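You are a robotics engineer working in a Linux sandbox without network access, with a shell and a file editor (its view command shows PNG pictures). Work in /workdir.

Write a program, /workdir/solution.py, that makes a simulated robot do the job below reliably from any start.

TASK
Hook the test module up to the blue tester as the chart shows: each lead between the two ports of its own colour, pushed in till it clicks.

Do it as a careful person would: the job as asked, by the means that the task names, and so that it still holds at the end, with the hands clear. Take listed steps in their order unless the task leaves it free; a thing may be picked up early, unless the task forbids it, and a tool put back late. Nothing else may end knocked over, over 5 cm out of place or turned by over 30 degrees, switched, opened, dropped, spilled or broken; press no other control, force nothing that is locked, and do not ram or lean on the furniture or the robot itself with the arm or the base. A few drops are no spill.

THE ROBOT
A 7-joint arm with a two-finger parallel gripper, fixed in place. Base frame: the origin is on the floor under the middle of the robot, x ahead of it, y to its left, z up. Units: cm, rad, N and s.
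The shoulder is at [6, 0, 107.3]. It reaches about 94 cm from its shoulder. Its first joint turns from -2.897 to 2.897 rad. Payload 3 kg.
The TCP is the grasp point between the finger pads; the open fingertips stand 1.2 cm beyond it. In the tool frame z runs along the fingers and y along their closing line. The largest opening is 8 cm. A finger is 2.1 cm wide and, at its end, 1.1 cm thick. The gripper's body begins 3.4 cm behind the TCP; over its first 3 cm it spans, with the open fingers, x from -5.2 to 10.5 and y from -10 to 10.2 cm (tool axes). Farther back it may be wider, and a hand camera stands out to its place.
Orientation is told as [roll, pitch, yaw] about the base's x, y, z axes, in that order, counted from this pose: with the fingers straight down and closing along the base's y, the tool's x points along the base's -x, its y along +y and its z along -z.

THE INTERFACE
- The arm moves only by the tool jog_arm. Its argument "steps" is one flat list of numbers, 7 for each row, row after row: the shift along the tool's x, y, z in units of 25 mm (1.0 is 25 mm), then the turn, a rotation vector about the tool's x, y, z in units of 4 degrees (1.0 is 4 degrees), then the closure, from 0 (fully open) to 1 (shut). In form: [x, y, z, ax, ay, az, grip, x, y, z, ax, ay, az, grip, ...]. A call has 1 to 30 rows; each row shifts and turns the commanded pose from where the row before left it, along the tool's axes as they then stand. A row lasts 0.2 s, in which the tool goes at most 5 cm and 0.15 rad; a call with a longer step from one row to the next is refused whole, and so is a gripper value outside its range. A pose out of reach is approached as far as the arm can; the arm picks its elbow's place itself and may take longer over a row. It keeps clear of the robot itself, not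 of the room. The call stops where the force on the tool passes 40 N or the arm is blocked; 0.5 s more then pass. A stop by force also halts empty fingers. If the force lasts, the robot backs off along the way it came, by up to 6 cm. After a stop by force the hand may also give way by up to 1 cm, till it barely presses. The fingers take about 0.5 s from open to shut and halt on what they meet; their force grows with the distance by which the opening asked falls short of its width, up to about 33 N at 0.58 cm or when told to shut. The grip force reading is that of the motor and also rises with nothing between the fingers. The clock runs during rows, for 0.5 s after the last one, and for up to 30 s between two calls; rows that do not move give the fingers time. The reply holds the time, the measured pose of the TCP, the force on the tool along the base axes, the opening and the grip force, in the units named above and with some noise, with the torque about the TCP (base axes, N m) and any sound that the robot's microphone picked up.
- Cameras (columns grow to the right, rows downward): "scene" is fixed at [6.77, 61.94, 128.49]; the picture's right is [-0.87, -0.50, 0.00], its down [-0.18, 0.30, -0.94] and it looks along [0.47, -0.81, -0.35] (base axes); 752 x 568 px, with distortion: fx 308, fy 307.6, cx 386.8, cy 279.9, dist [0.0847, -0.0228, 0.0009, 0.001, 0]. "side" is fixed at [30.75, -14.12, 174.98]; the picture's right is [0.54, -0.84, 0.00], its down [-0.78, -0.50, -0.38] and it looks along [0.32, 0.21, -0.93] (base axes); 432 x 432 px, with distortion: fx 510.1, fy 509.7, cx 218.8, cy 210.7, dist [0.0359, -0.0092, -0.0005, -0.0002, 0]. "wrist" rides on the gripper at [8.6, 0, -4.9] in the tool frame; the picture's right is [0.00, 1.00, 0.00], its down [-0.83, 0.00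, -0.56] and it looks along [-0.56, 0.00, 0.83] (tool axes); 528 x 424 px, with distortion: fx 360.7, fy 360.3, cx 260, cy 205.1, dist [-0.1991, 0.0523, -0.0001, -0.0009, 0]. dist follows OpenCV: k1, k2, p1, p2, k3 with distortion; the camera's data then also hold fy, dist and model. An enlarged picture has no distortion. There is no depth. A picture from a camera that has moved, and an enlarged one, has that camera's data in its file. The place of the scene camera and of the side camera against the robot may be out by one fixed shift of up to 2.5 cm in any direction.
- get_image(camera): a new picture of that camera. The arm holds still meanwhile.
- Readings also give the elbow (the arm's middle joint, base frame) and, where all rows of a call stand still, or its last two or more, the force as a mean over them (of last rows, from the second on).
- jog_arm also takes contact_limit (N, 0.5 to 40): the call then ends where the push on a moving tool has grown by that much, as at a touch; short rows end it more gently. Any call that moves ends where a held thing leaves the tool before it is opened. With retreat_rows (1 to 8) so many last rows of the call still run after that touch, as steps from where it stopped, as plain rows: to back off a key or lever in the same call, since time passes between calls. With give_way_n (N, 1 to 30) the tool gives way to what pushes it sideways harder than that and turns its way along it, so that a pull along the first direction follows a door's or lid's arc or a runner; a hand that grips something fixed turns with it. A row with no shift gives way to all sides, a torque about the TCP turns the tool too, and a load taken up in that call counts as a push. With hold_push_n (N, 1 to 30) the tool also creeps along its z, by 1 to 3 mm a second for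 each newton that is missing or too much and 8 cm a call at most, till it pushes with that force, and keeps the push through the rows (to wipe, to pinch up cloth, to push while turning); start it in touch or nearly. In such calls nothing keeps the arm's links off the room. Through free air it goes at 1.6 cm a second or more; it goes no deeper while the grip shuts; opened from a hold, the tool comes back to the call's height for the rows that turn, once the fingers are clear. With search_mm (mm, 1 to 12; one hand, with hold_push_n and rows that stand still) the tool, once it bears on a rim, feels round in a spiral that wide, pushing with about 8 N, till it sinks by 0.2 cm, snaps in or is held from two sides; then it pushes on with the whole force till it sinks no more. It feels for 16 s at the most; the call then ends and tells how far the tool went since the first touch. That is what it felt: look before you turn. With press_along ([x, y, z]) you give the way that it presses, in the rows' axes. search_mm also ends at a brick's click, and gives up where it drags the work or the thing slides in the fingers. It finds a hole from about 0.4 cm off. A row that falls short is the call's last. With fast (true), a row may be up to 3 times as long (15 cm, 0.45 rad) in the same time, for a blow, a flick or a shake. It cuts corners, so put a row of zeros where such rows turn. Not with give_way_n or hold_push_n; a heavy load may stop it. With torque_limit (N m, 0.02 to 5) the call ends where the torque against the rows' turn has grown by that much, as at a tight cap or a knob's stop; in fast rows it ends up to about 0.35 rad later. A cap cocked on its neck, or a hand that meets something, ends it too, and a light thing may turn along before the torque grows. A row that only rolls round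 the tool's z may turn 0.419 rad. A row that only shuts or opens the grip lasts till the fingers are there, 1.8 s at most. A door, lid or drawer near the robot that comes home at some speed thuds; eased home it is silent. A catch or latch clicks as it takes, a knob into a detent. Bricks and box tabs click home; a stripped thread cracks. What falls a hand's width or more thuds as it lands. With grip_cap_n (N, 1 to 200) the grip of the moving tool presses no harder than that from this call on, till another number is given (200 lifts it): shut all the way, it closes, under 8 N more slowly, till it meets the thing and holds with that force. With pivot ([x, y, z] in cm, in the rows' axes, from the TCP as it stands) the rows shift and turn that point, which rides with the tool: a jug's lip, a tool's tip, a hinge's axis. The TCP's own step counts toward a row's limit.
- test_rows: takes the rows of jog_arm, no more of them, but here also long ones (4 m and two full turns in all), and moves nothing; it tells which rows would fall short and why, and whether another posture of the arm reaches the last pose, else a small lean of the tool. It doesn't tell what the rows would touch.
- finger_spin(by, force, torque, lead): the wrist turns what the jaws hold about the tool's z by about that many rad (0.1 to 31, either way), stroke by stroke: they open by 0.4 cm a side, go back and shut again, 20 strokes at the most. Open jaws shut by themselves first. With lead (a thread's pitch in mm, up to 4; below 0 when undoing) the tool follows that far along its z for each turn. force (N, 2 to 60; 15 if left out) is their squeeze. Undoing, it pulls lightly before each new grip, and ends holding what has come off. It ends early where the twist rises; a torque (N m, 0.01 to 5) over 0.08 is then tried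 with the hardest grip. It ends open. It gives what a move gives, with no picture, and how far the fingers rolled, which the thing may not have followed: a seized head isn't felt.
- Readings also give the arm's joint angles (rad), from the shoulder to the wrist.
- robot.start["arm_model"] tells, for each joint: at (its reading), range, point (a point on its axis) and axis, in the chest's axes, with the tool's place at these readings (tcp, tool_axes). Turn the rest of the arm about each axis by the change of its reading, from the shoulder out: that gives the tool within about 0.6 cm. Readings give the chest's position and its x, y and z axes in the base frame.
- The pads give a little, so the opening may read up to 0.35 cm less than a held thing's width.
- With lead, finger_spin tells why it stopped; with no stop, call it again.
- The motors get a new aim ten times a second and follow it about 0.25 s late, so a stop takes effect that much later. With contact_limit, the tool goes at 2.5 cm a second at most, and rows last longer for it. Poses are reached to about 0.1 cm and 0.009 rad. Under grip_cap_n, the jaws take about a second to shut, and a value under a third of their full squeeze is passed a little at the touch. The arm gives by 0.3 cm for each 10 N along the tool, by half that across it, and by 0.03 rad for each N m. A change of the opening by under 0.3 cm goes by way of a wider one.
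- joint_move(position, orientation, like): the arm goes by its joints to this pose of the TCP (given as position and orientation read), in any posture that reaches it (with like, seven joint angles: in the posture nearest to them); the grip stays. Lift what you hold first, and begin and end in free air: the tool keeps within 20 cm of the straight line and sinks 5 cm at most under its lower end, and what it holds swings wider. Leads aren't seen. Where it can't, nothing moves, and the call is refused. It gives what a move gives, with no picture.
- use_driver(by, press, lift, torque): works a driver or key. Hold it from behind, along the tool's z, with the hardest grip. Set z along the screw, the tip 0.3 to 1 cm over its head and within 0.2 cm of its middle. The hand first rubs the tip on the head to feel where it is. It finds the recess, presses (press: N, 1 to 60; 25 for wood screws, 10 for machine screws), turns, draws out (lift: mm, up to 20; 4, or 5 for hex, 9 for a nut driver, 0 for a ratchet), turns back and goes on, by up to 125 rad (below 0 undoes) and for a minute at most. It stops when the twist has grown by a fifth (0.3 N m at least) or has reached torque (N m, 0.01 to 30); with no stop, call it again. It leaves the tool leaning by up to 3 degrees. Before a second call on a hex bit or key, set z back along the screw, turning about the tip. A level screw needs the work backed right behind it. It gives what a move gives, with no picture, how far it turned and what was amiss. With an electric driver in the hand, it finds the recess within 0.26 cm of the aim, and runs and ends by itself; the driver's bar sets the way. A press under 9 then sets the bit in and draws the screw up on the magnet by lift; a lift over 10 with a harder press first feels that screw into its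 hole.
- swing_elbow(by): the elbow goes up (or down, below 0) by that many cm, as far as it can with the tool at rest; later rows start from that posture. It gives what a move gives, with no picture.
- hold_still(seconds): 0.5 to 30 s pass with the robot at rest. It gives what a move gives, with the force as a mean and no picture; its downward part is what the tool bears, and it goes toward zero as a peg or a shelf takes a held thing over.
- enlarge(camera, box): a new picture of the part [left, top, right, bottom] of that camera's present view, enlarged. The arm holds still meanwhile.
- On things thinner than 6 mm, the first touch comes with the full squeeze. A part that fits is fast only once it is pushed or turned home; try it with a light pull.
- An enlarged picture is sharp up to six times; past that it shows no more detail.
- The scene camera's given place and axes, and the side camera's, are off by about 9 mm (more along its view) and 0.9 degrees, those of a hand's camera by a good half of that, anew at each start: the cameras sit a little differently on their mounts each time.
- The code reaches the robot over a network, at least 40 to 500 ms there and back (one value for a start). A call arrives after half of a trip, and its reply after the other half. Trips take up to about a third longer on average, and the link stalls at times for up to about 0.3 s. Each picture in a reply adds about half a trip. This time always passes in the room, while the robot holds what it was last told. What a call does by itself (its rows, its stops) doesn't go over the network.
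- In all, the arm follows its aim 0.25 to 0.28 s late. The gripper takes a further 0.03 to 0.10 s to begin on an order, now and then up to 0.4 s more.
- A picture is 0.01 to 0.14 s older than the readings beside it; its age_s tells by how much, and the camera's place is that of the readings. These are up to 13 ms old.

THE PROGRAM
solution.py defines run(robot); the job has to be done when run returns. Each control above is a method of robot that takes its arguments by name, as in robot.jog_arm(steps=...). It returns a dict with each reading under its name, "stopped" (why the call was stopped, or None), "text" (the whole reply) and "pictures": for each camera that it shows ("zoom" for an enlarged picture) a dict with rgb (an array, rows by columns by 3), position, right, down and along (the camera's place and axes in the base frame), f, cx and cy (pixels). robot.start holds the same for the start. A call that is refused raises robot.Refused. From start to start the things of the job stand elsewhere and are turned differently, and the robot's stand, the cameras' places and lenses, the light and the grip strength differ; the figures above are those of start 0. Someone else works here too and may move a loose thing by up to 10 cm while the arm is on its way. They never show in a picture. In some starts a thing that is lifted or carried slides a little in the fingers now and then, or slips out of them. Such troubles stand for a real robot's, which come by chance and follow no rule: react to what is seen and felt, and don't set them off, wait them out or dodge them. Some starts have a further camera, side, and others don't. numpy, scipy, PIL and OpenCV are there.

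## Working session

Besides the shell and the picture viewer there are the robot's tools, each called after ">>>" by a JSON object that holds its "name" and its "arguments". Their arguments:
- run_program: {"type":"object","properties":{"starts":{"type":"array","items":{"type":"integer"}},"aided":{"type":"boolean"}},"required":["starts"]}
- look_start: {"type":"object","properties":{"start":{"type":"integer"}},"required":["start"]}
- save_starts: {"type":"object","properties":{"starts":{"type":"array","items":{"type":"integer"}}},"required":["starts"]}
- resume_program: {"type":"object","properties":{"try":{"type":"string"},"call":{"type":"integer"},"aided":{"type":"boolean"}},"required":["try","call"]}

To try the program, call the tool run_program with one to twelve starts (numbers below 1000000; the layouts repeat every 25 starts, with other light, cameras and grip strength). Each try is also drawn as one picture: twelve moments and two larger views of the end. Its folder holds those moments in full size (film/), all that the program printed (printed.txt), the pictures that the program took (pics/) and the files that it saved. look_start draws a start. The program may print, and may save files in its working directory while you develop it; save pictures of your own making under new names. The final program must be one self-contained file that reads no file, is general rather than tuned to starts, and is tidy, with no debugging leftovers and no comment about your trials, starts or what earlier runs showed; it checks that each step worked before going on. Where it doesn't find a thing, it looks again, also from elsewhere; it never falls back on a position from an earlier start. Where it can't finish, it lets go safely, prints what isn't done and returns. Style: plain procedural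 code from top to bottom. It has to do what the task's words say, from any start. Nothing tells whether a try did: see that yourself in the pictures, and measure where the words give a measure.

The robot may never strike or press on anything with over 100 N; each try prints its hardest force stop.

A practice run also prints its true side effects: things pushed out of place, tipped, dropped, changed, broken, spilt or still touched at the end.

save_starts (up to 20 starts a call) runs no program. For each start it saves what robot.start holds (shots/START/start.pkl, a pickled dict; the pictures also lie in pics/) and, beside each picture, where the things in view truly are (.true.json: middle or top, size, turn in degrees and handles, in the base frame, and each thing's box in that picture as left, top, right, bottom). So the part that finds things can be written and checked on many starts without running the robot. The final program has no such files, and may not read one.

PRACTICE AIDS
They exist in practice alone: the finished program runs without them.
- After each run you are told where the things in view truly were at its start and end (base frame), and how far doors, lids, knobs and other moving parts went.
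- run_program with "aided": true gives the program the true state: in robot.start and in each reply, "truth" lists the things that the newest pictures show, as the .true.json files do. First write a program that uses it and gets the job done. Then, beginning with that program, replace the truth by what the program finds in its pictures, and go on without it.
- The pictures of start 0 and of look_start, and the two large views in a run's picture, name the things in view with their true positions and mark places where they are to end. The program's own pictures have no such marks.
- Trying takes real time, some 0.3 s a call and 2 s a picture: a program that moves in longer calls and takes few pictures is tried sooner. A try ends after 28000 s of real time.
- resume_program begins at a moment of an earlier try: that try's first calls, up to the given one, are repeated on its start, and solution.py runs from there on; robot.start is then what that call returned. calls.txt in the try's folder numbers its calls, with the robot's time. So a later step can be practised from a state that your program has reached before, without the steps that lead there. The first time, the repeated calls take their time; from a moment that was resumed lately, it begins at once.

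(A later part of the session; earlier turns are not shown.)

```bash
cd /workdir; cat dev/p3.py
```

```text
# ---------------------------------------------------------------- room for the hand

@functools.lru_cache(maxsize=None)
def hand_points(opening):
    """Points over the surface of the fingers, their slides, the gripper's body and the camera, in tool axes."""
    fingers = [[x, side * (opening / 2 + share * (1.6 - 0.42 * z)), z]
               for side in (-1, 1) for x in (-1.05, 0.0, 1.05) for share in (0.0, 1.0) for z in (1.2, 0.3, -0.6, -2.0)]
    fingers += [[x, side * (opening / 2 + y), -2.6]
                for side in (-1, 1) for x in (-1.1, 0.0, 1.1) for y in (3.8, 5.0, 6.2)]
    body = [[x, y, z] for x, z, half in HAND_EDGES for y in np.linspace(-half, half, 2 * int(half / 1.6) + 3)]
    return np.array(fingers + body)


def clearance(points, blocks):
    """The least gap between points and blocks; a block counts as reaching down to the bench."""
    if not blocks:
        return np.inf
    middles, axes, lows, highs = (np.array(part) for part in zip(*blocks))
    local = (points[None] - middles[:, None]) @ axes
    outside = np.maximum(lows[:, None] - local, local - highs[:, None])
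    outside[..., 2] = local[..., 2] - highs[:, None, 2]
    deepest = np.maximum(np.maximum(outside[..., 0], outside[..., 1]), outside[..., 2]).min()
    if deepest <= 0:
        return float(deepest)
    outside = np.maximum(outside, 0.0)
    return float(np.sqrt(np.einsum("bpi,bpi->bp", outside, outside).min()))


def gap_to_boxes(job, place):
    return clearance(np.r_[place[:2], job.bench][None], [box_block(box) for box in job.boxes.values()])


def gap_to_edge(job, place):
    return on_map(job, job.inland, [place])[0]


def hangs_over_edge(job, plug):
    return not plug.seen and gap_to_edge(job, plug.middle) < 4.0


def other_plugs(job, plug):
    return [other for other in job.plugs if other.port != plug.port]


def plug_blocks(plugs):
    return [block for plug in plugs if plug.seen for block in body_and_pin(plug)]


def way_is_clear(job, poses, points, margin=0.5):
    """Whether points that ride with the tool pass the boxes and seated plugs along these poses."""
    blocks = fixed_blocks(job)
    for (start, first), (end, last) in zip(poses, poses[1:]):
        turn = Rotation.from_matrix(first.T @ last).as_rotvec()
        count = int(np.linalg.norm(end - start) / 1.5 + np.linalg.norm(turn) / 0.12) + 2
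        for share in np.linspace(0.0, 1.0, count):
            axes = first @ cv2.Rodrigues(turn * share)[0]
            if clearance(start + share * (end - start) + points @ axes.T, blocks) < margin:
                return False
    return True


def in_reach(job, poses):
    return all(posture_for(job, *pose) is not None for pose in poses)


def times_failed(job, position, axes):
    """How often the hand has already come down in vain at about this pose."""
    return sum(np.linalg.norm(position - place) < 1.6 and np.trace(axes.T @ turn) > 2.96 for place, turn in job.failed)


# ---------------------------------------------------------------- planning

def nominal_hold(colour, tilt, behind):
    """Where the middle of a plug sits in the tool's axes when it was picked up from the bench."""
    depth = 1.2 * np.cos(np.radians(tilt)) + 1.05 * np.sin(np.radians(tilt)) + TIP_GAP - BODY_RADIUS[colour]
    return hand_axes(0.0, tilt).T @ [behind, 0.0, -depth]


def plan_seating(job, port, tilt, held):
    """The hand's pose with a held plug home in its port, rolled about the plug as far as room demands.

    More room is asked for at a port where a push has already been in vain.
    """
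    kind, colour = port
    box = job.boxes[kind]
    middle = seated_plug(job, kind, colour).middle
    blocks = [box_block(other) for other in job.boxes.values() if other is not box]
    blocks += [plug_block(seated_plug(job, *other)) for other in job.seated - {port}]
    seatings = []
    for lean in range(-36, 37, 3):
        axes = hand_axes(box.heading, tilt, lean)
        position = middle - axes @ held
        points = position + hand_points(2 * BODY_RADIUS[colour] + 0.6) @ axes.T
        room = min(clearance(points, blocks) - 0.5 * min(job.vain_pushes[port], 2),
                   clearance(points, [box_block(box)]) + 0.4, points[:, 2].min() - job.bench - 0.3)
        cost = 0.02 * abs(lean) + 3.0 * max(0.0, 0.7 - room)
        seatings.append(SimpleNamespace(position=position, axes=axes, cost=cost))
        seatings[-1].lean, seatings[-1].room = lean, room  # DBG
    return min(seatings, key=lambda seating: seating.cost)


def port_grips(kind):
    """(cost, tilt, behind) of the grips for a box; only a well tilted hand clears the tall tester."""
    return ((0.0, 30.0, 0.8),) if kind == "tester" else ((0.0, 20.0, 0.6), (0.3, 30.0, 0.8), (0.3, 10.0, 0.6))


def make_grip(part, cost, turn, tilt, behind, square=False):
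    """A way to hold a plug by its "body", "boot" or "lead", `behind` its middle and with the hand at `turn` to it.

    A `square` grip has to sit on two flats of the body.
    """
    return SimpleNamespace(part=part, cost=cost, turn=turn, tilt=tilt, behind=behind, square=square)


def plugging_grips(job, plug):
    """Grips with which a plug can be pushed home."""
    grips = []
    for cost, tilt, behind in port_grips(plug.port[0]):
        seating = plan_seating(job, plug.port, tilt, nominal_hold(plug.colour, tilt, behind))
        cost += seating.cost + 3.0 * (posture_for(job, seating.position, seating.axes) is None)
        grips += [make_grip("body", cost + 0.07 * abs(turn), turn, tilt, behind, True) for turn in (0, -8, 8, -16, 16)]
    least = min(grip.cost for grip in grips)
    for grip in grips:
        grip.cost -= least
    return [grip for grip in grips if grip.cost < 1.8]


def shifting_grips(job, plug):
    """Grips that are good enough to lay a plug down somewhere else.

    Shutting the fingers turns a plug or bends a lead, so the hand may stand well askew to keep off a box.
    """
    places = [index for index in range(3, min(len(plug.lead), 32), 2)
              if all(np.linalg.norm(plug.lead[index][0] - port) > 15.0 for port in ports_in_use(job, plug.colour))]
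    grips = []
    for turn, flip, tilt in itertools.product((0, -15, 15, -30, 30, -45, 45, -60, 60), (0, 180), (4.0, 17.0, 27.0)):
        cost = 0.015 * tilt + flip / 400
        grips += [make_grip("lead", 1.6 * cost + 0.0002 * turn ** 2 + 0.9 + 0.1 * index, turn + flip, tilt,
                            BODY_LENGTH / 2 + BOOT_LENGTH + index) for index in places]
        cost += 0.0007 * turn ** 2
        if plug.seen and abs(turn) < 50:
            grips.append(make_grip("body", cost, turn + flip, tilt, 0.0))
        if plug.seen and abs(turn) < 20:
            grips += [make_grip("body", cost + 0.25, turn + flip, tilt, behind) for behind in (0.8, -0.8)]
            grips += [make_grip("boot", cost + 1.0, turn + flip, tilt, 3.4)] * (tilt < 20)
    return grips


def lead_beyond(plug, behind):
    """The traced lead from this far behind the plug's middle on."""
    return plug.lead[max(0, round(behind - BODY_LENGTH / 2 - BOOT_LENGTH)):]


def try_grip(job, plug, grip, spare, around, margin):
    """The grasp that a grip gives with `spare` room between the fingers, with its cost; None if it does not fit."""
    fixed, loose, raised = around
    radius = dict(body=BODY_RADIUS[plug.colour], boot=0.5, lead=0.45)[grip.part]
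    skew = wrap(2 * grip.turn) / 2
    opening = round(2 * radius / np.cos(np.radians(skew)) + 2.1 * np.tan(np.radians(abs(skew))) + spare, 1)
    if grip.part == "lead":
        place, heading = lead_beyond(plug, grip.behind)[0]
        position, heading, tips = np.array(place), heading + 180.0, job.bench
        axes = hand_axes(heading + grip.turn, grip.tilt)
        loose = loose + plug_blocks([plug])
    else:
        position, heading = plug_points(plug, [-grip.behind, 0.0, 0.0]), plug.heading
        tips = max(position[2] - BODY_RADIUS[plug.colour], job.bench) + TIP_GAP - 0.15 * (grip.part == "boot")
        axes = hand_axes(heading + grip.turn, min(grip.tilt + plug.rise * np.cos(np.radians(grip.turn)), 33.0))
    points = hand_points(opening) @ axes.T
    position[2] = tips - points[:, 2].min()
    room = min(clearance(points + position, fixed) - 0.3, clearance(points + position, loose))
    if room < margin:
        return None
    swept = position + np.array([[x, side * y, 1.2] for x in (-1.3, -0.6, 0.0, 0.6, 1.2) for side in (-1, 1)
                                 for y in np.linspace(radius, opening / 2 + 1.2, 8)]) @ axes.T
    under = position + np.array([[x, side * (opening / 2 + y), 1.2] for x in (-0.8, 0.0, 0.6, 1.1) for side in (-1, 1)
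                                 for y in (-0.1, 0.3, 0.7, 1.1)]) @ axes.T
    beside = np.abs((raised - position - 1.2 * axes[:, 2]) @ frame(heading + grip.turn)[:, :2])
    pinch = ramp(beside[beside[:, 0] < 1.6, 1].min(initial=np.inf), opening / 2 + 1.0, opening / 2 + 0.6)
    lying = on_map(job, job.others_lying[plug.colour], swept).mean()
    hanging = on_map(job, job.others_hanging[plug.colour], swept).mean()
    cost = (grip.cost + 0.3 * (spare < 1.0) + 0.8 * max(0.0, 0.6 - room) + 2.5 * times_failed(job, position, axes)
            + (60.0 if grip.part == "lead" or plug.covered else 8.0) * lying + 40.0 * hanging + 3.5 * pinch
            + 20.0 * (grip.part == "lead") * on_map(job, job.map[plug.colour], under).mean()
            + 0.2 * max(0.0, 4.0 - gap_to_edge(job, position)) * (grip.part == "lead"))
    return SimpleNamespace(cost=cost, position=position, axes=axes, opening=opening, plug=plug, grip=grip,
                           heading=heading + skew)


def plan_grasp(job, plug, grips, alone=False, margin=0.1):
    """The cheapest of these grips that has room, or None; `alone` takes any and ignores other loose plugs.

    Just behind its plug a lead is raised off the bench, so that the fingers would pinch it too.
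    """
    others = [] if alone else other_plugs(job, plug)
    raised = np.reshape([place for other in others for place, _ in other.lead[:8]], (-1, 3))
    around = (fixed_blocks(job), plug_blocks(others), raised)
    best, unreachable = None, 0
    for grip, spare in itertools.product(sorted(grips, key=lambda grip: grip.cost), (1.8, 0.9)):
        if unreachable > 60 or best and (alone or grip.cost >= best.cost):
            break
        grasp = try_grip(job, plug, grip, spare, around, margin)
        if grasp and (best is None or grasp.cost < best.cost):
            if in_reach(job, [(grasp.position + height * UP, grasp.axes) for height in (0.0, 9.0)]):
                best, best.grips = grasp, grips
            else:
                unreachable += 1
    return best


def plan_port_grasp(job, plug):
    """The grasp on a plug that is in its port."""
    grasps = []
    for _, tilt, behind in port_grips(plug.port[0]):
        seating = plan_seating(job, plug.port, tilt, nominal_hold(plug.colour, tilt, behind))
        grasps.append(SimpleNamespace(cost=seating.cost, axes=seating.axes, heading=job.boxes[plug.port[0]].heading,
                                      position=seating.position + plug.middle - seated_plug(job, *plug.port).middle,
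                                      opening=2 * BODY_RADIUS[plug.colour] + 1.4, plug=plug,
                                      grip=make_grip("body", 0.0, 0, tilt, behind)))
    return min(grasps, key=lambda grasp: grasp.cost)


def wrist_can_turn(grasp, position, axes):
    """Whether the last joint gets from the grasp to this pose the short way round."""
    return abs(wrist_angle(grasp.position, grasp.axes) - wrist_angle(position, axes)) < 175.0


def must_wait(port, other):
    """Whether a port has to be filled after another one."""
    return PORT_ORDER.index(other) < PORT_ORDER.index(port) and (other[0] == port[0] or other == PORT_ORDER[0])


def is_waiting(job, plug):
    return any(must_wait(plug.port, port) for port in PORT_ORDER if port not in job.seated)


def outward_of(job, port, places):
    """How far places lie to the outer side of a port."""
    box = job.boxes[port[0]]
    outward = leftward(box.heading) * np.sign((box.middle - job.centre) @ leftward(box.heading))
    return (places - port_place(box, port[1])) @ outward


def map_free_room(job, colour):
    """Map of how far each cell is from the leads of other colours and from the edge of the bench."""
    taken = (job.others_lying[colour] > 0.5) | (job.others_hanging[colour] > 0.5) | (job.inland < 2.0)
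    return cv2.distanceTransform((~taken).astype(np.uint8), cv2.DIST_L2, 5) * MAP_CELL


def map_crowding(job, plug):
    """Map of how much it would hinder the other loose plugs to lay this one, or its lead, on each cell."""
    crowding = np.zeros(job.inland.shape, np.float32)
    for other in other_plugs(job, plug):
        first = must_wait(plug.port, other.port)
        layer = np.zeros_like(crowding)
        lead = [place for place, _ in other.lead]
        for places, radius, weight in ((lead[:22 * first], 2.0, 0.35), (other.zone, 4.6, 0.4),
                                       (lead[:13], 2.0, 0.7 if first else 0.3), (other.zone, 3.2, 1.0)):
            for column, row in map_cells(job, np.reshape(places, (-1, 3))).round().astype(int).tolist():
                cv2.circle(layer, (column, row), round(radius / MAP_CELL), weight, -1)
        crowding += layer * (1.0 if first else 0.5 if is_waiting(job, plug) else 0.3)
    return crowding


def bow_between(start, outward, tails, way, length):
    """Points along leads of this length that leave their start `outward` and arrive at each tail along `way`."""
    share = np.linspace(0.0, 1.0, 18)[:, None, None]
    arm = np.full((len(tails), 1), 24.0)
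    for step in (12.0, 6.0, 3.0, 1.5, 0.0):
        points = ((1 - share) ** 2 * ((1 + 2 * share) * start + 3 * share * arm * outward)
                  + share ** 2 * ((3 - 2 * share) * tails - 3 * (1 - share) * arm * way))
        arm += step * np.sign(length - np.linalg.norm(np.diff(points, axis=0), axis=2).sum(0))[:, None]
    return points


def rate_lead(job, grasp, tails, heading, straight):
    """The cost of ending the curved part of a held lead at each of these tails, and points along that part.

    A lead whose other end is loose should not be pulled, least of all if that draws this end in
    between the ports. One that waits with its other end in a port is best drawn out, as slack would
    bow against the boxes or over the edge of the bench.
    """
    plug = grasp.plug
    anchors, waiting = ports_in_use(job, plug.colour), is_waiting(job, plug)
    lead = lead_beyond(plug, straight)[:18]
    root = lead[-1][0] if len(lead) > 6 else grasp.position - 16.0 * ahead(plug.lead[-1][1] + 180.0)
    span = np.linalg.norm(lead[0][0] - root) if len(lead) > 6 else 14.0
    direct = root + np.linspace(1.0, 0.2, 6)[:, None, None] * (tails - root)
    if anchors and waiting:
        root = anchors[0] - 11.0 * ahead(job.heading) - PORT_HEIGHT * UP
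    back = tails - root
    distance = np.linalg.norm(back, axis=1)
    costs = 0.02 * np.abs(wrap(np.degrees(np.arctan2(back[:, 1], back[:, 0])) - heading))
< truncated lines 296-831 >
...udged.add(port[0])
    return job.snaps > 0


def leave_port(job, port):
    heading = job.boxes[port[0]].heading
    way = ahead(heading)
    away = -job.axes[:, 2] + (job.axes[:, 2] @ way - 0.1) * way
    set_opening(job, 2 * BODY_RADIUS[port[1]] + 1.0)
    off = job.aim[0] + 3.5 * away / np.linalg.norm(away)
    poses = [(off, job.aim[1]), (off + 7.0 * UP - 5.0 * way, hand_axes(heading, UPRIGHT))]
    follow(job, poses, step=1.5, contact_limit=10.0)
    rise_clear(job)


def insert(job, grasp):
    """Carry a held plug to its port, push it home and let go; returns False, still holding it, if that fails."""
    plug, box = grasp.plug, job.boxes[grasp.plug.port[0]]
    pin = PIN_LENGTH[plug.colour]
    seating = plan_seating(job, plug.port, grasp.tilt, grasp.held)
    if seating.lean or seating.room < .6: print(f'  seating lean {seating.lean} room {seating.room:.2f}')  # DBG
    ready = seating.position - (pin + 0.9) * ahead(box.heading)
    over = np.r_[ready[:2], job.bench + 9.0]
    stations = [(plan_detour(job, plug, over), hand_axes(box.heading, UPRIGHT)), (over, seating.axes)]
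    if carry(job, grasp, stations) and go(job, ready, seating.axes, step=0.5, contact_limit=6.0):
        trim(job, ready, seating.axes, 0.05)
        if is_holding(job, grasp) and push_home(job, plug.port, seating.position, pin):
            job.seated.add(plug.port)
            leave_port(job, plug.port)
            return True
        go(job, ready, seating.axes, step=0.5)
    print('  failed at', ((job.tcp-ready)@frame(box.heading)).round(2), str(job.reply['stopped'])[:80], job.reply['opening'])  # DBG
    job.nudged.add(box.kind)
    return False


def plug_in(job, grasp):
    """Pick a plug up and put it into its port, unless another lead has come up with it."""
    grasp = pick_up(job, grasp)
    if grasp is None:
        return
    port = grasp.plug.port
    if not carry(job, grasp, []) or job.tries[plug_in, port] < 5 and shows_passenger(job, photograph(job), grasp):
        print('  PUT BACK')  # DBG
        job.failed.append((grasp.position, grasp.axes))
        lay_down(job, grasp)
    elif insert(job, grasp):
        job.tries = collections.Counter({move: count / 2 for move, count in job.tries.items()})
    else:
        lay_down(job, grasp, plan_rest(job, grasp) if straighten(job, grasp) else None)


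def pull_out(job, grasp):
    """Draw a held plug out of its port; from now on it counts as picked up from the bench in front."""
    way = ahead(grasp.heading)
    go(job, job.aim[0] - 3.0 * way, job.aim[1], step=0.3)
    print(f'  pulled out {job.reply["opening"]} F{job.reply["wrist_force"]}')  # DBG
    job.seated.discard(grasp.plug.port)
    job.nudged.add(grasp.plug.port[0])
    grasp.position = np.r_[(grasp.position - 10.0 * way)[:2], job.bench + 2.0]


def reseat(job, plug):
    """Take out a plug that is not home and put it in again or, if it droops, lay it down."""
    grasp = pick_up(job, plan_port_grasp(job, plug))
    if grasp:
        pull_out(job, grasp)
        if plug.rise > 6.0 or not insert(job, grasp):
            lay_down(job, grasp)


def hoist(job, poses):
    """Lift a hanging lead through these poses, anew from farther out if it catches; returns whether it came up."""
    for out in (0.0, 4.0, 8.0):
        shifted = [(position - out * ahead(job.heading), axes) for position, axes in poses]
        if follow(job, shifted, step=2.0, contact_limit=5.0):
            return True
        print('  hoist', out, (job.tcp - shifted[-1][0]).round(), job.reply['wrist_force'], job.joints, str(job.reply['stopped'])[:90])  # DBG
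        go(job, job.tcp - 4.0 * UP, job.axes, step=1.0)
        take_reading(job, job.robot.swing_elbow(by=25.0))
    return False


def lay_out(job, plan):
    """Fetch a plug that is out of sight: lift its lead by the other end, unplugged if need be, and lay it down.

    If that fails, the held end goes back into its port, as the hanging end would draw it off the bench.
    """
    grasp = pick_up(job, plan)
    if grasp is None:
        return
    if grasp.plug.in_port:
        pull_out(job, grasp)
    if (go(job, *plan.poses[0], step=2.0, contact_limit=7.0) and hoist(job, plan.poses[1:3])
            and follow(job, plan.poses[3:-1], step=2.0, contact_limit=7.0)):
        go(job, *plan.poses[-1], step=0.5, contact_limit=4.0)
        let_go(job, job.reply["opening"] + 1.6)
    elif not (grasp.plug.in_port and any(insert(job, grasp) for _ in range(3))):
        lay_down(job, grasp)


# ---------------------------------------------------------------- the job

def assign_boxes(job):
    """Send the end of a lead that lies more to the left to the box on the left."""
    left = leftward(job.heading)
    kinds = sorted(job.boxes, key=lambda kind: -job.boxes[kind].middle @ left)
    for colour in COLOURS:
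        ends = sorted((plug for plug in job.plugs if plug.colour == colour), key=lambda plug: -plug.middle @ left)
        free = [kind for kind in kinds if (kind, colour) not in job.seated]
        if len(ends) < len(free) and ends and (plug_points(ends[0], [12.0, 0.0, 0.0]) - job.centre) @ left < 0:
            free.reverse()
        for plug, kind in zip(ends, free):
            plug.port = (kind, colour)


def size_up_plugs(job):
    """Note for each loose plug its lead, whether the boxes leave room to grip it, and the places that this needs."""
    for plug in job.plugs:
        plug.lead = trace_lead(job, plug)
        plug.ready = plug.seen and plan_grasp(job, plug, plugging_grips(job, plug), alone=True) is not None
        plug.movable = plug.ready or gap_to_boxes(job, plug.middle) > GRIP_GAP or plan_grasp(
            job, plug, [grip for grip in shifting_grips(job, plug) if grip.part == "body"], alone=True) is not None
        plug.zone = [*plug_points(plug, [[x, 0.0, 0.0] for x in (1.7, 0.0, -1.7)]), plug.lead[0][0]]
        if not plug.ready:
            plug.zone += [place for place, _ in plug.lead[1:7]]
            plug.zone += [place - max(0.0, GRIP_GAP - gap_to_boxes(job, place)) * ahead(job.heading)
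                          for place in plug.zone]


def survey(job):
    """Photograph the bench until every loose plug is found; stand-ins take the place of those that are not."""
    rise_clear(job)
    views = []
    for opening, stations in ((8.0, ((10, 21, 0, -12, 44), (10, -21, 0, -12, 44))),
                              (0.0, ((5, 0, 0, -12, 40),)),
                              (0.0, ((5, 38, 0, -15, 42), (5, -38, 0, -15, 42))),
                              (8.0, ((14, 16, 50, -10, 34), (14, -16, -50, -10, 34)))):
        if abs(job.reply["opening"] - opening) > 0.5:
            set_opening(job, opening)
        stations = sorted(stations, key=lambda station: -station[1] * ((job.tcp - job.centre) @ leftward(job.heading)))
        for back, left, turn, tilt, distance in stations:
            target = job.centre - back * ahead(job.heading) + left * leftward(job.heading)
            view = look_at(job, target, job.heading + turn, tilt, distance, travel)
            if view:
                views.append(view)
                for kind in BOX_KINDS:
                    if update_box(job, find_box(view, job.mount, kind), 0.6):
                        measure_boxes(job, [kind])
                for port in job.seated: port_is_empty(job, view, port) and print('  EMPTY', port)  # DBG
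                job.seated = {port for port in job.seated if not port_is_empty(job, view, port)}
        if views and read_bench(job, views):
            break
    if not views:
        raise GiveUp("the bench could not be looked at")
    for colour in COLOURS:
        if sum(plug.colour == colour for plug in job.plugs) + len(ports_in_use(job, colour)) < 2:
            job.plugs += filter(None, [guess_plug(job, colour)])
    assign_boxes(job)
    size_up_plugs(job)


def check_ports(job):
    """Look at each row of ports and note which are empty; returns the plugs that are in a port but not home."""
    standing_out = []
    for kind, box in job.boxes.items():
        rise_clear(job)
        doubtful, views = [seated_plug(job, *port) for port in job.seated if port[0] == kind], []
        for left, tilt, distance in ((0, -27, 28), (0, -14, 27), (7, -5, 26), (-7, -5, 26), (0, 8, 26)):
            target = box.middle + left * leftward(box.heading) - 1.5 * ahead(box.heading)
            view = look_at(job, target, box.heading, tilt, distance, travel) if doubtful else None
            if view:
                views.append(view)
                job.seated -= {home.port for home in doubtful if port_is_empty(job, view, home.port)}
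                doubtful = [home for home in doubtful if home.port in job.seated and not is_home(job, view, home)]
        if doubtful and not views:
            raise GiveUp(f"the ports of the {kind} could not be looked at")
        standing_out += filter(None, (find_plug_standing_out(job, views, home) for home in doubtful))
    return standing_out


def hinders(job, other, plug):
    """Whether another loose plug, or its lead, lies where the fingers have to work on this one."""
    line = np.array(other.zone[:3] + [place for place, _ in other.lead[:22]])
    gaps = np.linalg.norm((line[:, None] - plug.zone)[..., :2], axis=2).min(1)
    return gaps[:3].min() < 4.4 or gaps.min() < 3.4 or drag_risk(job, plug, other) > 0.15


def would_be_shut_in(job, other, port):
    """Whether a lead in this port would hang over a loose plug, or bar the way to one that is hard to grip."""
    place = port_place(job.boxes[port[0]], port[1])
    below = -9.0 < outward_of(job, port, other.middle) < 4.0 and np.linalg.norm(other.middle - place) < 20.0
    hard = [other.middle] + [point for point, _ in other.lead[:0 if other.movable else 14]]
    return below or not other.ready and np.linalg.norm(hard - place, axis=1).min() < 17.0


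def cost_without(job, plug, others):
    """What plugging one in would still cost with these other loose plugs and their leads out of the way."""
    cleared = copy.copy(job)
    cleared.plugs = [kept for kept in job.plugs if kept.port not in {other.port for other in others}]
    left = [job.map[colour] for colour in COLOURS if colour not in {other.colour for other in [plug] + others}]
    cleared.others_lying = {plug.colour: np.max(left + [np.zeros_like(job.inland)], axis=0)}
    bare = copy.copy(plug)
    bare.covered = False
    grasp = plan_plugging(cleared, bare)
    return grasp.cost if grasp else np.inf


def may_go_before(job, plug, other):
    """Whether a plug can be put in ahead of its turn without making it harder for the one whose turn it is."""
    if other.port == PORT_ORDER[0] or not other.ready or outward_of(job, plug.port, other.middle) < 5.0:
        return False
    later = copy.copy(job)
    later.seated = job.seated | {plug.port}
    _, tilt, behind = port_grips(other.port[0])[0]
    held = nominal_hold(other.colour, tilt, behind)
    return plan_seating(later, other.port, tilt, held).cost < plan_seating(job, other.port, tilt, held).cost + 0.3


def list_moves(job, plug):
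    """The moves that help a plug on its way, as (rank, action, plug moved); a lower rank goes first.

    A plug goes into its port when its turn has come. If that is awkward, it or a plug in its way is moved first.
    One that has to wait with a slack lead from a port is laid out well at once, while there is room to do so.
    """
    earlier = [port for port in PORT_ORDER[:PORT_ORDER.index(plug.port)] if port not in job.seated]
    rank = sum(10.0 if must_wait(plug.port, port) else 2.0 for port in earlier)
    others = other_plugs(job, plug)
    shut_in = [other for other in others if would_be_shut_in(job, other, plug.port)]
    moves, movers = [], [(rank + 1.5, other) for other in shut_in]
    if plug.ready:
        rank += 9.0 * bool(shut_in)
        passed = sum(must_wait(plug.port, other.port) and may_go_before(job, plug, other) for other in others)
        moves.append((rank - 6.0 * passed, plug_in, plug))
    for anchor in ports_in_use(job, plug.colour) * is_waiting(job, plug):
        span = np.linalg.norm(plug.middle - anchor)
        if span < 39.0 and not plug.ready:
            rank = -3.0
        elif span < 29.0:
            moves.append((-1.5, shift, plug))
    movers.append((rank + 2.0 * plug.ready, plug))
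    in_the_way = [other for other in others if hinders(job, other, plug)]
    if plug.ready and rank < 10.0 and in_the_way:
        clearing_all = min(cost_without(job, plug, in_the_way) + 2.0 * (len(in_the_way) - 1), 8.0)
        movers += [(rank + 1.5 + min(cost_without(job, plug, [other]), clearing_all), other) for other in in_the_way]
    else:
        movers += [(rank + 1.5, other) for other in in_the_way]
    movers += [(level + 3.0, second) for level, mover in movers if mover is not plug
               for second in other_plugs(job, mover) if second is not plug and hinders(job, second, mover)]
    for level, mover in movers:
        in_the_open = mover.ready or gap_to_boxes(job, mover.middle) > GRIP_GAP + 2.0
        moves += [(level, shift, mover), (level + 0.5 + 3.5 * in_the_open, rake, mover)]
    slipping_off = min(gap_to_edge(job, place) for place, _ in plug.lead[:26]) < 2.0
    if gap_to_edge(job, plug.middle) < 4.0 + 1.5 * slipping_off:
        moves.append((-4.0, shift, plug))
    if not plug.seen:
        far_ends = others + [seated_plug(job, *port) for port in job.seated]
        moves += [(-18.0 + 6.0 * end.in_port if hangs_over_edge(job, plug) else rank + 12.0, lay_out, end)
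                  for end in far_ends if end.colour == plug.colour]
    return [move for move in moves if not hangs_over_edge(job, move[2])]


def weariness(job, action, port):
    """How much a move falls in rank for having been tried, until it is given up; a vain push or two do not count."""
    tries = max(0.0, job.tries[action, port] - min(job.vain_pushes[port], 2) * (action is plug_in))
    return tries * (1.5 + 0.5 * tries) if tries < (5 if action is lay_out else 10) else np.inf


def next_move(job):
    """The most pressing move that can be made, as (action, plan), or None."""
    planners = {plug_in: plan_plugging, shift: plan_shift, rake: plan_rake, lay_out: plan_laying_out}
    moves = [(rank + weariness(job, action, mover.port), action, mover)
             for plug in job.plugs for rank, action, mover in list_moves(job, plug)]
    best, best_rank, planned = None, np.inf, set()
    for rank, action, plug in sorted(moves, key=lambda move: move[0]):
        if rank < best_rank and (action, plug.port) not in planned:
            planned.add((action, plug.port))
            plan = planners[action](job, plug)
            print(f'   {action.__name__[:2]} {plug.port[0][0]}-{plug.colour} {rank:.1f}+{plan.cost if plan else np.inf:.1f}', end='')  # DBG
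            if plan and rank + plan.cost < best_rank:
                best, best_rank = (action, plan), rank + plan.cost
    print()  # DBG
    return best
```

```bash
cd /workdir; cat dev/p9.py; cat dev/stage3.py; cat dev/build.sh; cat /tmp/t10.py
```

```text
def new_job(robot):
    job = SimpleNamespace(robot=robot, grip=0.0, snaps=0, bench=0.0, mount=np.zeros(6), boxes={}, matches=[],
                          seated=set(), plugs=[], tries=collections.Counter(), vain_pushes=collections.Counter(),
                          failed=[], nudged=set())
    take_reading(job, robot.start)
    job.aim = (job.tcp, job.axes)
    picture = robot.start["pictures"]["wrist"]
    job.camera_place = job.axes.T @ (picture["position"] - job.tcp)
    job.camera_along = job.axes.T @ picture["along"]
    return job


def connect_leads(job):
    """Look, make the most pressing move and look again, until every plug is seen to be home."""
    for _ in range(MOST_MOVES):
        while job.nudged:
            find_box_again(job, job.nudged.pop())
        if len(job.seated) == len(PORT_ORDER):
            standing_out = check_ports(job)
            if not standing_out and len(job.seated) == len(PORT_ORDER):
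                return
            for plug in standing_out:
                job.tries[reseat, plug.port] += 1
                if job.tries[reseat, plug.port] > 2:
                    raise GiveUp(f"the {plug.colour} plug does not look home in the {plug.port[0]}")
                reseat(job, plug)
            continue
        survey(job)
        dump(job, _); job.moves = _ + 1  # DBG
        move = next_move(job)
        if move is None:
            raise GiveUp("no loose plug is left that can be found and handled")
        action, plan = move
        print(_, action.__name__, *plan.plug.port, 't', job.reply['time'], sum(p.seen for p in job.plugs), '/', 8 - len(job.seated))  # DBG
        job.tries[action, plan.plug.port] += 1
        action(job, plan)
    raise GiveUp("too many attempts")


def clear_off(job):
    """Set down whatever is still in the fingers and lift the hand away."""
    job.aim = (job.tcp, job.axes)
    if job.grip == 1.0 and job.reply["opening"] > 0.06:
        go(job, np.r_[job.tcp[:2], job.bench + 2.2], job.axes, step=0.5, contact_limit=4.0)
        let_go(job, 3.5)
    rise_clear(job, 24.0)


def run(robot):
    job = new_job(robot)
    quiet()  # DBG
    try:
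        search_boxes(job)
        measure_boxes(job, list(BOX_KINDS))
        set_station(job)
        connect_leads(job)
        loud('All done', job.reply['time'], job.moves)  # DBG
        print("All four leads are plugged in.")
    except (GiveUp, robot.Refused) as reason:
        missing = [f"{colour} in the {kind}" for kind, colour in PORT_ORDER if (kind, colour) not in job.seated]
        loud('NOT done', reason, missing)  # DBG
        print(f"Not done ({reason}). Not plugged in: {', '.join(missing) or 'none, but not all checked'}.")
    clear_off(job)


MOST_MOVES = 6
_next_move = next_move
_assign = assign_boxes
def next_move(job):
    global PORT_ORDER
    if not job.seated and not getattr(job, 'staged', 0):
        c = [(g.cost, i, g) for i, p in enumerate(job.plugs) if p.port[0] == 'module' and p.colour in ('red', 'black') and p.ready for g in [plan_plugging(job, p)] if g]
        if c: return plug_in, min(c)[2]
    if job.seated and not getattr(job, 'staged', 0):
        for plug in job.plugs:
            if plug.seen and ports_in_use(job, plug.colour):
                g = plan_grasp(job, plug, [x for x in shifting_grips(job, plug) if x.part == 'body' and abs(x.turn) < 90])
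                if g: return hang, g
    if getattr(job, 'staged', 0) and all(p.seen for p in job.plugs):
        raise GiveUp('staged test over')
    return _next_move(job)
def hang(job, g):
    g = pick_up(job, g)
    if not g: return
    a = ports_in_use(job, g.plug.colour)[0]
    side = leftward(job.heading) * np.sign((g.plug.middle - a) @ leftward(job.heading))
    p = a + 22 * side; p[2] = job.bench + 4
    while gap_to_edge(job, p) > 0: p = p - ahead(job.heading)
    p = p - 5 * ahead(job.heading)
    print('  hang', carry(job, g, [(p + 4 * UP, g.axes), (p, g.axes)]), p)
    set_opening(job, 5.0); take_reading(job, job.robot.hold_still(seconds=3)); job.staged = 1
    rise_clear(job)
#!/bin/bash
cd /workdir
if [ "$1" = final ]; then cat dev/p1.py dev/p2.py dev/p3.py dev/p9.py | grep -v '# DBG$' > solution.py
else cat dev/p1.py dev/p2.py dev/p3.py dev/p9.py dev/dbg.py > solution.py; fi
cp solution.py /tmp/sol.py; python -m py_compile solution.py && python -m pyflakes solution.py 2>/dev/null; rm -rf __pycache__
import sys,io,contextlib; sys.path.insert(0,'dev'); sys.path.insert(0,'/tmp')
from util import *; import sol as S; from sol import *
for d,step in (('032_start3',12),('032_start18',5),('032_start18',6),('031_start906',22)):
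    job=load_state(S,'runs/'+d,step)
    with contextlib.redirect_stdout(io.StringIO()): a,g=next_move(job)
    lost=[p for p in job.plugs if not p.seen][0]
    print(d,step,a.__name__,'bench',job.bench.round(1),'heading',round(job.heading),'grasp',g.position.round(),'lost',lost.middle.round(),round(gap_to_edge(job,lost.middle),1))
    for p,ax in [(g.position,g.axes)]+g.poses:
        q=posture_for(job,p,ax); print('   ',p.round(),'r',np.linalg.norm((p-SHOULDER)[:2]).round(),'hd',round(heading_of(ax[:,1])-90),'edge',round(gap_to_edge(job,p),1),None if q is None else q.round(2))
print(np.array(job.robot.start['arm_model']['range']).round(2).tolist())
```

```bash
cd /workdir; sed -n 294,570p dev/p3.py
```

```text
    distance = np.linalg.norm(back, axis=1)
    costs = 0.02 * np.abs(wrap(np.degrees(np.arctan2(back[:, 1], back[:, 0])) - heading))
    if anchors:
        outward = -ahead(job.heading)
        course = bow_between(anchors[0] + (BODY_LENGTH + BOOT_LENGTH) * outward, outward, tails, ahead(heading),
                             LEAD_LENGTH + 2.0 - straight)
        slack = LEAD_LENGTH - straight - np.linalg.norm(tails - anchors[0], axis=1)
        costs += np.where(slack > 4.0, 0.5 * ramp(on_map(job, job.inland, course), 3.0, 0.0).sum(0), np.inf)
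        if waiting:
            costs += 0.15 * np.abs(slack - 9.0)
        else:
            costs += np.maximum(0.05 * (distance - span), 0.15 * (span - distance))
        return costs, np.vstack([course[-7:], direct])
    inner = any(other.colour == plug.colour and outward_of(job, other.port, other.middle) < 5.0
                for other in other_plugs(job, plug))
    costs += np.maximum((0.8 if inner else 0.3) * (distance - span), 0.08 * (span - distance))
    return costs, tails - np.arange(0.0, 15.0, 2.5)[:, None, None] * back / distance[:, None]


def rate_rests(job, grasp):
    """Free places for a held plug as (cost, middle, heading), the best first.

    A plug has to lie well away from the edge of the bench, or its lead pulls it over. One for the tester
    should not point away from the robot close by it, where the wrist cannot tilt far enough to pick it up.
    """
    plug = grasp.plug
    free, crowding = map_free_room(job, plug.colour), map_crowding(job, plug)
    straight = max(6.0, grasp.grip.behind + 2.0)
    safe = 9.0 if grasp.grip.part == "lead" else 7.0
    spots = map_points(job, BODY_RADIUS[plug.colour])[::8, ::8].reshape(-1, 3)
    moved = np.linalg.norm(spots - plug.middle, axis=1)
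    spots = spots[(moved >= 3.0 * plug.ready) & (moved < 32.0) & (on_map(job, free, spots) > 1.2)]
    outward = (spots - SHOULDER) * [1.0, 1.0, 0.0]
    radius = np.linalg.norm(outward, axis=1)
    place_costs = (0.06 * np.abs(np.linalg.norm(spots - plug.middle, axis=1) - 5.0)
                   + 0.4 * np.maximum(0.0, np.abs(radius - 57.0) - 16.0)
                   + 0.3 * np.maximum(0.0, 1.0 - outward_of(job, plug.port, spots)) * is_waiting(job, plug))
    rests = []
    for heading in job.boxes[plug.port[0]].heading + np.arange(-100.0, 101.0, 20.0):
        way = ahead(heading)
        gaps = np.min([on_map(job, free, spots + x * way) for x in (-2.5, -0.7, 1.5)], axis=0)
        tails = spots - straight * way
        inland = np.minimum(on_map(job, job.inland, spots), on_map(job, job.inland, spots + 4.0 * way) + 2.0)
        tail_inland = on_map(job, job.inland, tails - 4.0 * way) + 2.0
        lead_costs, course = rate_lead(job, grasp, tails, heading, straight)
        course = [*course, *(spots + x * way for x in np.arange(2.0, -straight, -2.0))]
        costs = (place_costs + lead_costs + np.maximum(0.0, 3.6 - gaps) + 0.8 * on_map(job, crowding, course).sum(0)
                 + 1.5 * np.maximum(0.0, safe - inland) + 0.3 * np.maximum(0.0, 9.0 - np.minimum(inland, tail_inland))
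                 + 3.0 * (plug.port[0] == "tester") * ramp(radius, 57.0, 53.0) * ramp(outward @ way / radius, 0.5, 0.8))
        rests += [(costs[index], spots[index], heading) for index in np.flatnonzero((gaps > 1.2) & (costs < np.inf))]
    return sorted(rests, key=lambda rest: rest[0])


def plan_rest(job, grasp):
    """The hand's poses that lay a plug where it is easy to pick up again, or None.

    A plug that dangles from its lead is let down nose first and drawn straight.
    """
    plug, behind = grasp.plug, grasp.grip.behind
    fixed, loose = fixed_blocks(job), plug_blocks(other_plugs(job, plug))
    _, tilt, next_behind = port_grips(plug.port[0])[0]
    next_hand = hand_points(4.0) - nominal_hold(plug.colour, tilt, next_behind)
    height = np.clip(0.85 * behind, 9.0, 18.0) if grasp.grip.part == "lead" else 6.0
    unreachable = 0
    for cost, middle, heading in rate_rests(job, grasp)[:3000]:
        next_axes = hand_axes(heading, tilt)
        next_points = middle + next_hand @ next_axes.T
        if clearance(next_points, fixed) < 1.2 or clearance(next_points * [1, 1, 0], fixed[:2]) < 2.0:
            continue
        position = np.r_[(middle - behind * ahead(heading))[:2], grasp.position[2] + 0.15]
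        for draw in np.linspace(max(0.0, behind - 4.5), 0.0, 6):
            over = np.r_[(position + draw * ahead(heading))[:2], job.bench + height]
            if all(np.linalg.norm(over - port) < LEAD_LENGTH - behind - 1.0 for port in ports_in_use(job, plug.colour)):
                break
        axes = frame(heading - grasp.heading) @ grasp.axes
        points = position + hand_points(3.6) @ axes.T
        if (clearance(points, fixed) < 0.6 or clearance(np.vstack([points, next_points]), loose) < 0.1
                or not wrist_can_turn(grasp, position, axes)
                or not way_is_clear(job, [(over, axes), (position, axes)], hand_points(2.0))):
            continue
        if in_reach(job, [(position, axes), (over, axes), (middle + UP, next_axes), (middle + 9.0 * UP, next_axes)]):
            return SimpleNamespace(cost=cost, over=over, position=position, axes=axes)
        unreachable += 1
        if unreachable > 40:
            break
    return None


def drag_risk(job, plug, other, behind=0.0):
    """From 0 to 1, how likely it is that lifting a plug from `behind` drags another whose lead lies across its own."""
    own = np.array([plug.middle] + [place for place, _ in plug.lead])
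    along = np.arange(0.0, len(own) - 1, 0.2)
    own = np.stack([np.interp(along, range(len(own)), part) for part in own.T], axis=1)
    under = (on_map(job, job.map[other.colour], own) > 0.6) & (on_map(job, job.map[plug.colour], own) < 0.4)
    line = np.array(other.zone[:3] + [place for place, _ in other.lead[:27]])
    gaps = np.linalg.norm((own[:, None] - line)[..., :2], axis=2)
    risks = (1.0 - np.abs(along - behind) / 26.0) * (1.0 - gaps.argmin(1) / 30.0) * under * (gaps.min(1) < 1.2)
    return float(risks.max(initial=0.0)) * (other.colour != plug.colour)


def lifting_cost(job, plug, behind=0.0):
    """What it costs that lifting a plug may drag others along, at worst off the bench."""
    return sum(drag_risk(job, plug, other, behind) * (7.0 + 8.0 * ramp(gap_to_edge(job, other.middle), 18.0, 8.0))
               for other in other_plugs(job, plug)) * (1.0 + behind / 20.0)


def plan_plugging(job, plug):
    grasp = plan_grasp(job, plug, plugging_grips(job, plug))
    box = job.boxes[plug.port[0]]
    if grasp is None or not wrist_can_turn(grasp, port_place(box, plug.colour), frame(box.heading)):
        return None
    grasp.cost += 3.0 * plug.covered + lifting_cost(job, plug)
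    return grasp


def plan_shift(job, plug):
    """The grasp that is best for laying a plug down in a better place, or None."""
    kinds = collections.defaultdict(list)
    lifting = functools.lru_cache(maxsize=None)(lambda behind: lifting_cost(job, plug, behind))
    for grip in shifting_grips(job, plug):
        grip.cost += lifting(grip.behind * (grip.part == "lead"))
        kinds[abs(grip.turn) > 90, grip.part == "lead"].append(grip)
    grasps = filter(None, (plan_grasp(job, plug, grips) for grips in kinds.values()))
    best = None
    for grasp in sorted(grasps, key=lambda grasp: grasp.cost):
        rest = plan_rest(job, grasp) if best is None or grasp.cost < best.cost else None
        if rest and (best is None or grasp.cost + 0.3 * rest.cost < best.cost):
            best, best.cost = grasp, grasp.cost + 0.3 * rest.cost
    return best


def plan_laying_out(job, plug):
    """A grasp on one end of a lead, with the poses that lift all of it and lay it along the boxes again; or None.

    The lead is drawn straight up beyond where it was seen last, so that its far plug does not catch on the bench.
    """
    if plug.in_port:
        grasps = [plan_port_grasp(job, plug)]
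    else:
        grips = [grip for grip in shifting_grips(job, plug) if grip.behind < 9.0]
        grasps = [plan_grasp(job, plug, [grip for grip in grips if (abs(grip.turn) > 90) == flip])
                  for flip in (False, True)]
    lost = next(other for other in other_plugs(job, plug) if other.colour == plug.colour)
    heading = job.heading + 90.0 * np.sign((job.boxes[plug.port[0]].middle - job.centre) @ leftward(job.heading))
    way, free, high = ahead(heading), map_free_room(job, plug.colour), (LEAD_LENGTH + 8.0) * UP
    lines = []
    for back, out in itertools.product(np.arange(11.0, 23.0, 2.0), np.arange(16.0, 44.0, 3.0)):
        near = job.centre - back * ahead(job.heading) + out * way
        room = [[gap_to_edge(job, end) - 11.0, gap_to_boxes(job, end) - 11.0, on_map(job, free, [end])[0] - 5.0]
                for end in (near, near - 3.0 * way, near - LEAD_LENGTH * way)]
        lines.append((-np.minimum(room, 0.0).sum() + 0.05 * abs(out - 28.0), near))
    grasps = sorted(filter(None, grasps), key=lambda grasp: grasp.cost)
    for grasp, inward in itertools.product(grasps, (-8.0, -4.0, 3.0, 10.0)):
        axes = frame(heading - grasp.heading) @ grasp.axes
        upright = hand_axes(heading_of(axes[:, 1]) - 90.0, 0.0)
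        low = (TIP_GAP - (hand_points(2.0) @ axes.T)[:, 2].min()) * UP
        spot = lost.middle + inward * ahead(job.heading) + 4.0 * way
        lift = [(grasp.position + 25.0 * UP, grasp.axes), (spot + 0.7 * high, upright), (spot + high, upright)]
        for cost, near in sorted(lines, key=lambda line: line[0])[:20 * in_reach(job, lift)]:
            poses = lift + [(near - (LEAD_LENGTH - 6.0) * way + high, upright),
                            (near + 8.0 * UP, axes), (near + low, axes)]
            if all(wrist_can_turn(grasp, *pose) for pose in poses) and in_reach(job, poses[3:]):
                grasp.cost, grasp.poses = grasp.cost + 0.2 * cost, poses
                return grasp
    return None


def rate_strokes(job, plug):
    """Ways to draw a plug's lead off the boxes, as (cost, place, its radius, way, across, length)."""
    fixed = fixed_blocks(job)
    box = min(job.boxes.values(), key=lambda box: clearance(plug.middle[None], [box_block(box)]))
    line = np.vstack([plug_points(plug, [[x, 0.0, 0.0] for x in (2.2, 1.2, 0.2, -0.8, -1.8)]),
                      [place for place, _ in plug.lead[:36]]])
    line[:, 2] = job.bench
    hooks = [(1.0, -2, plug.heading, BODY_RADIUS[plug.colour])] * plug.seen
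    hooks += [(0.08 * abs(index - 3), index, plug.lead[index][1], 0.28)
              for index in range(1, min(len(plug.lead), 30), 2)]
    strokes = []
    for (hook_cost, index, heading, radius), swing in itertools.product(hooks, (0, -30, 30, -60, 60)):
        place, way = line[index + 5], ahead(box.heading + 180.0 + swing)
        across = leftward(heading) * np.sign(leftward(heading) @ way)
        beyond = np.arange(len(line)) - index - 5
        follows = np.where(beyond < 0, np.maximum(0.3, 1.0 + beyond / 14.0), 1.0 - beyond / 12.0)
        reach = np.arange(-0.25, 14.0, 0.5)
        field = line[:, None] + reach[:, None] * way
        lying = on_map(job, job.others_lying[plug.colour], field) * np.where(beyond < 5, 1.0, 0.3)[:, None]
        for length in (2.5, 4.0, 5.5, 7.5, 10.0):
            if across @ way < 0.6 or gap_to_edge(job, place + length * way) < 7.0:
                break
            gap = clearance((place + length * way)[None], fixed)
            moved = np.where(follows > 0, length * follows, -9.0)[:, None]
            track = [place + x * way + y * np.cross(UP, way)
                     for x in np.arange(-3.0, length, 0.5) for y in (-1.2, 0.0, 1.2)]
            cost = (hook_cost + 0.008 * abs(swing) + 2.0 * (1.0 - across @ way)
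                    + 0.9 * max(0.0, GRIP_GAP - gap) + 0.15 * max(0.0, 12.5 - gap)
                    + 0.2 * np.sum(lying * (reach < moved + 0.8)) + 0.08 * np.sum(lying * (reach < moved + 3.2))
                    + 0.5 * on_map(job, job.others_hanging[plug.colour], track).sum())
            strokes.append((cost, place, radius, way, across, length))
    return box, strokes


def plan_rake(job, plug):
    """A stroke of the shut fingers that draws a plug's lead away from the boxes, or None.

    The hand rights itself on the way, as fingers that lean over a lead would wedge it on the bench.
    """
    fixed, loose = fixed_blocks(job), plug_blocks(job.plugs)
    box, strokes = rate_strokes(job, plug)
    strokes = [(cost + 0.005 * abs(turn) + 0.012 * tilt + 0.7 - gap,
                place, radius + gap, way, across, length + gap, turn, tilt)
               for cost, place, radius, way, across, length in strokes
               for turn in (0, -30, 30) for tilt in (5.0, 14.0, 23.0, 31.0) for gap in (0.7, 0.2)]
    shut = hand_points(0.0)
    best = None
    for cost, place, offset, way, across, length, turn, tilt in sorted(strokes, key=lambda stroke: stroke[0]):
        if best and cost >= best.cost:
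            break
        poses = []
        for distance, steepness in ((0.0, tilt), (min(0.13 * tilt, 3.5, length - 0.1), 5.0), (length, 5.0)):
            axes = hand_axes(box.heading + turn, steepness)
            tips = shut[shut[:, 2] > 1.0] @ axes.T
            low = tips[:, 2].min()
            position = place + distance * way - (np.max(tips @ across - 0.5 * (tips[:, 2] - low)) + offset) * across
            poses.append((np.r_[position[:2], job.bench + 0.12 - low], axes))
        points = poses[0][0] + shut @ poses[0][1].T
        if clearance(points, fixed) < 0.1 or clearance(points, loose) < 0:
            continue
        cost += 2.0 * times_failed(job, *poses[0])
        cost += 10.0 * on_map(job, job.others_lying[plug.colour], points[shut[:, 2] > 1.0]).mean()
        if (best is None or cost < best.cost) and way_is_clear(job, poses, shut, 0.1) and in_reach(job, poses):
            best = SimpleNamespace(cost=cost, poses=poses, way=way, plug=plug)
    return best


def plan_detour(job, plug, over):
    """A place in front of the port where the hand is turned.

    It lies farther out if the lead runs close past the port, so that its slack is laid in a plain bow.
    """
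    box = job.boxes[plug.port[0]]
    ends = ports_in_use(job, plug.colour)
    ends += [other.middle for other in other_plugs(job, plug) if other.colour == plug.colour]
    if (ends and outward_of(job, plug.port, plug.middle) > 9.0
            and any(np.linalg.norm(place - port_place(box, plug.colour)) < 16.0 for place, _ in plug.lead)):
        for depth in np.arange(18.0, 5.0, -2.0):
            place = over - depth * ahead(box.heading) + 2.0 * UP
            if np.linalg.norm(place - ends[0]) < LEAD_LENGTH - 8.0 and gap_to_edge(job, place) > 6.0:
                joints = posture_for(job, place, hand_axes(box.heading, UPRIGHT))
                if joints is not None and joints[1] > 0.12:
                    return place
    return over - 5.0 * ahead(box.heading)


# ---------------------------------------------------------------- handling the plugs

def rise_clear(job, height=20.0):
    """Lift the hand straight up or, if a joint of the wrist is at its stop, by the shoulder and the elbow alone."""
    if job.tcp[2] > job.bench + height - 0.5 or go(job, np.r_[job.aim[0][:2], job.bench + height], job.aim[1]):
        return
    print('  ESCAPE', job.tcp, job.joints)  # DBG
    joints, poses = job.joints.copy(), []
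    start, turn, jacobian = arm_pose(job, joints)
    step = 2.0 * UP - 0.8 * ahead(job.heading)
    for _ in range(int(job.bench + height - job.tcp[2]) // 2):
        joints[[0, 1, 3]] += np.linalg.lstsq(jacobian[:3, [0, 1, 3]], step, rcond=None)[0]
        position, axes, jacobian = arm_pose(job, joints)
        poses.append((job.tcp + position - start, axes @ turn.T @ job.axes))
    follow(job, poses, contact_limit=10.0)


def descend(job, depth):
    """Lower the fingers to the bench, the last bit slowly; returns whether they met nothing."""
    return all(go(job, job.aim[0] - part * UP, job.aim[1], step=step, contact_limit=5.0)
               for part, step in ((depth - 0.6, 0.45), (0.6, 0.1)))


def let_go(job, opening):
```

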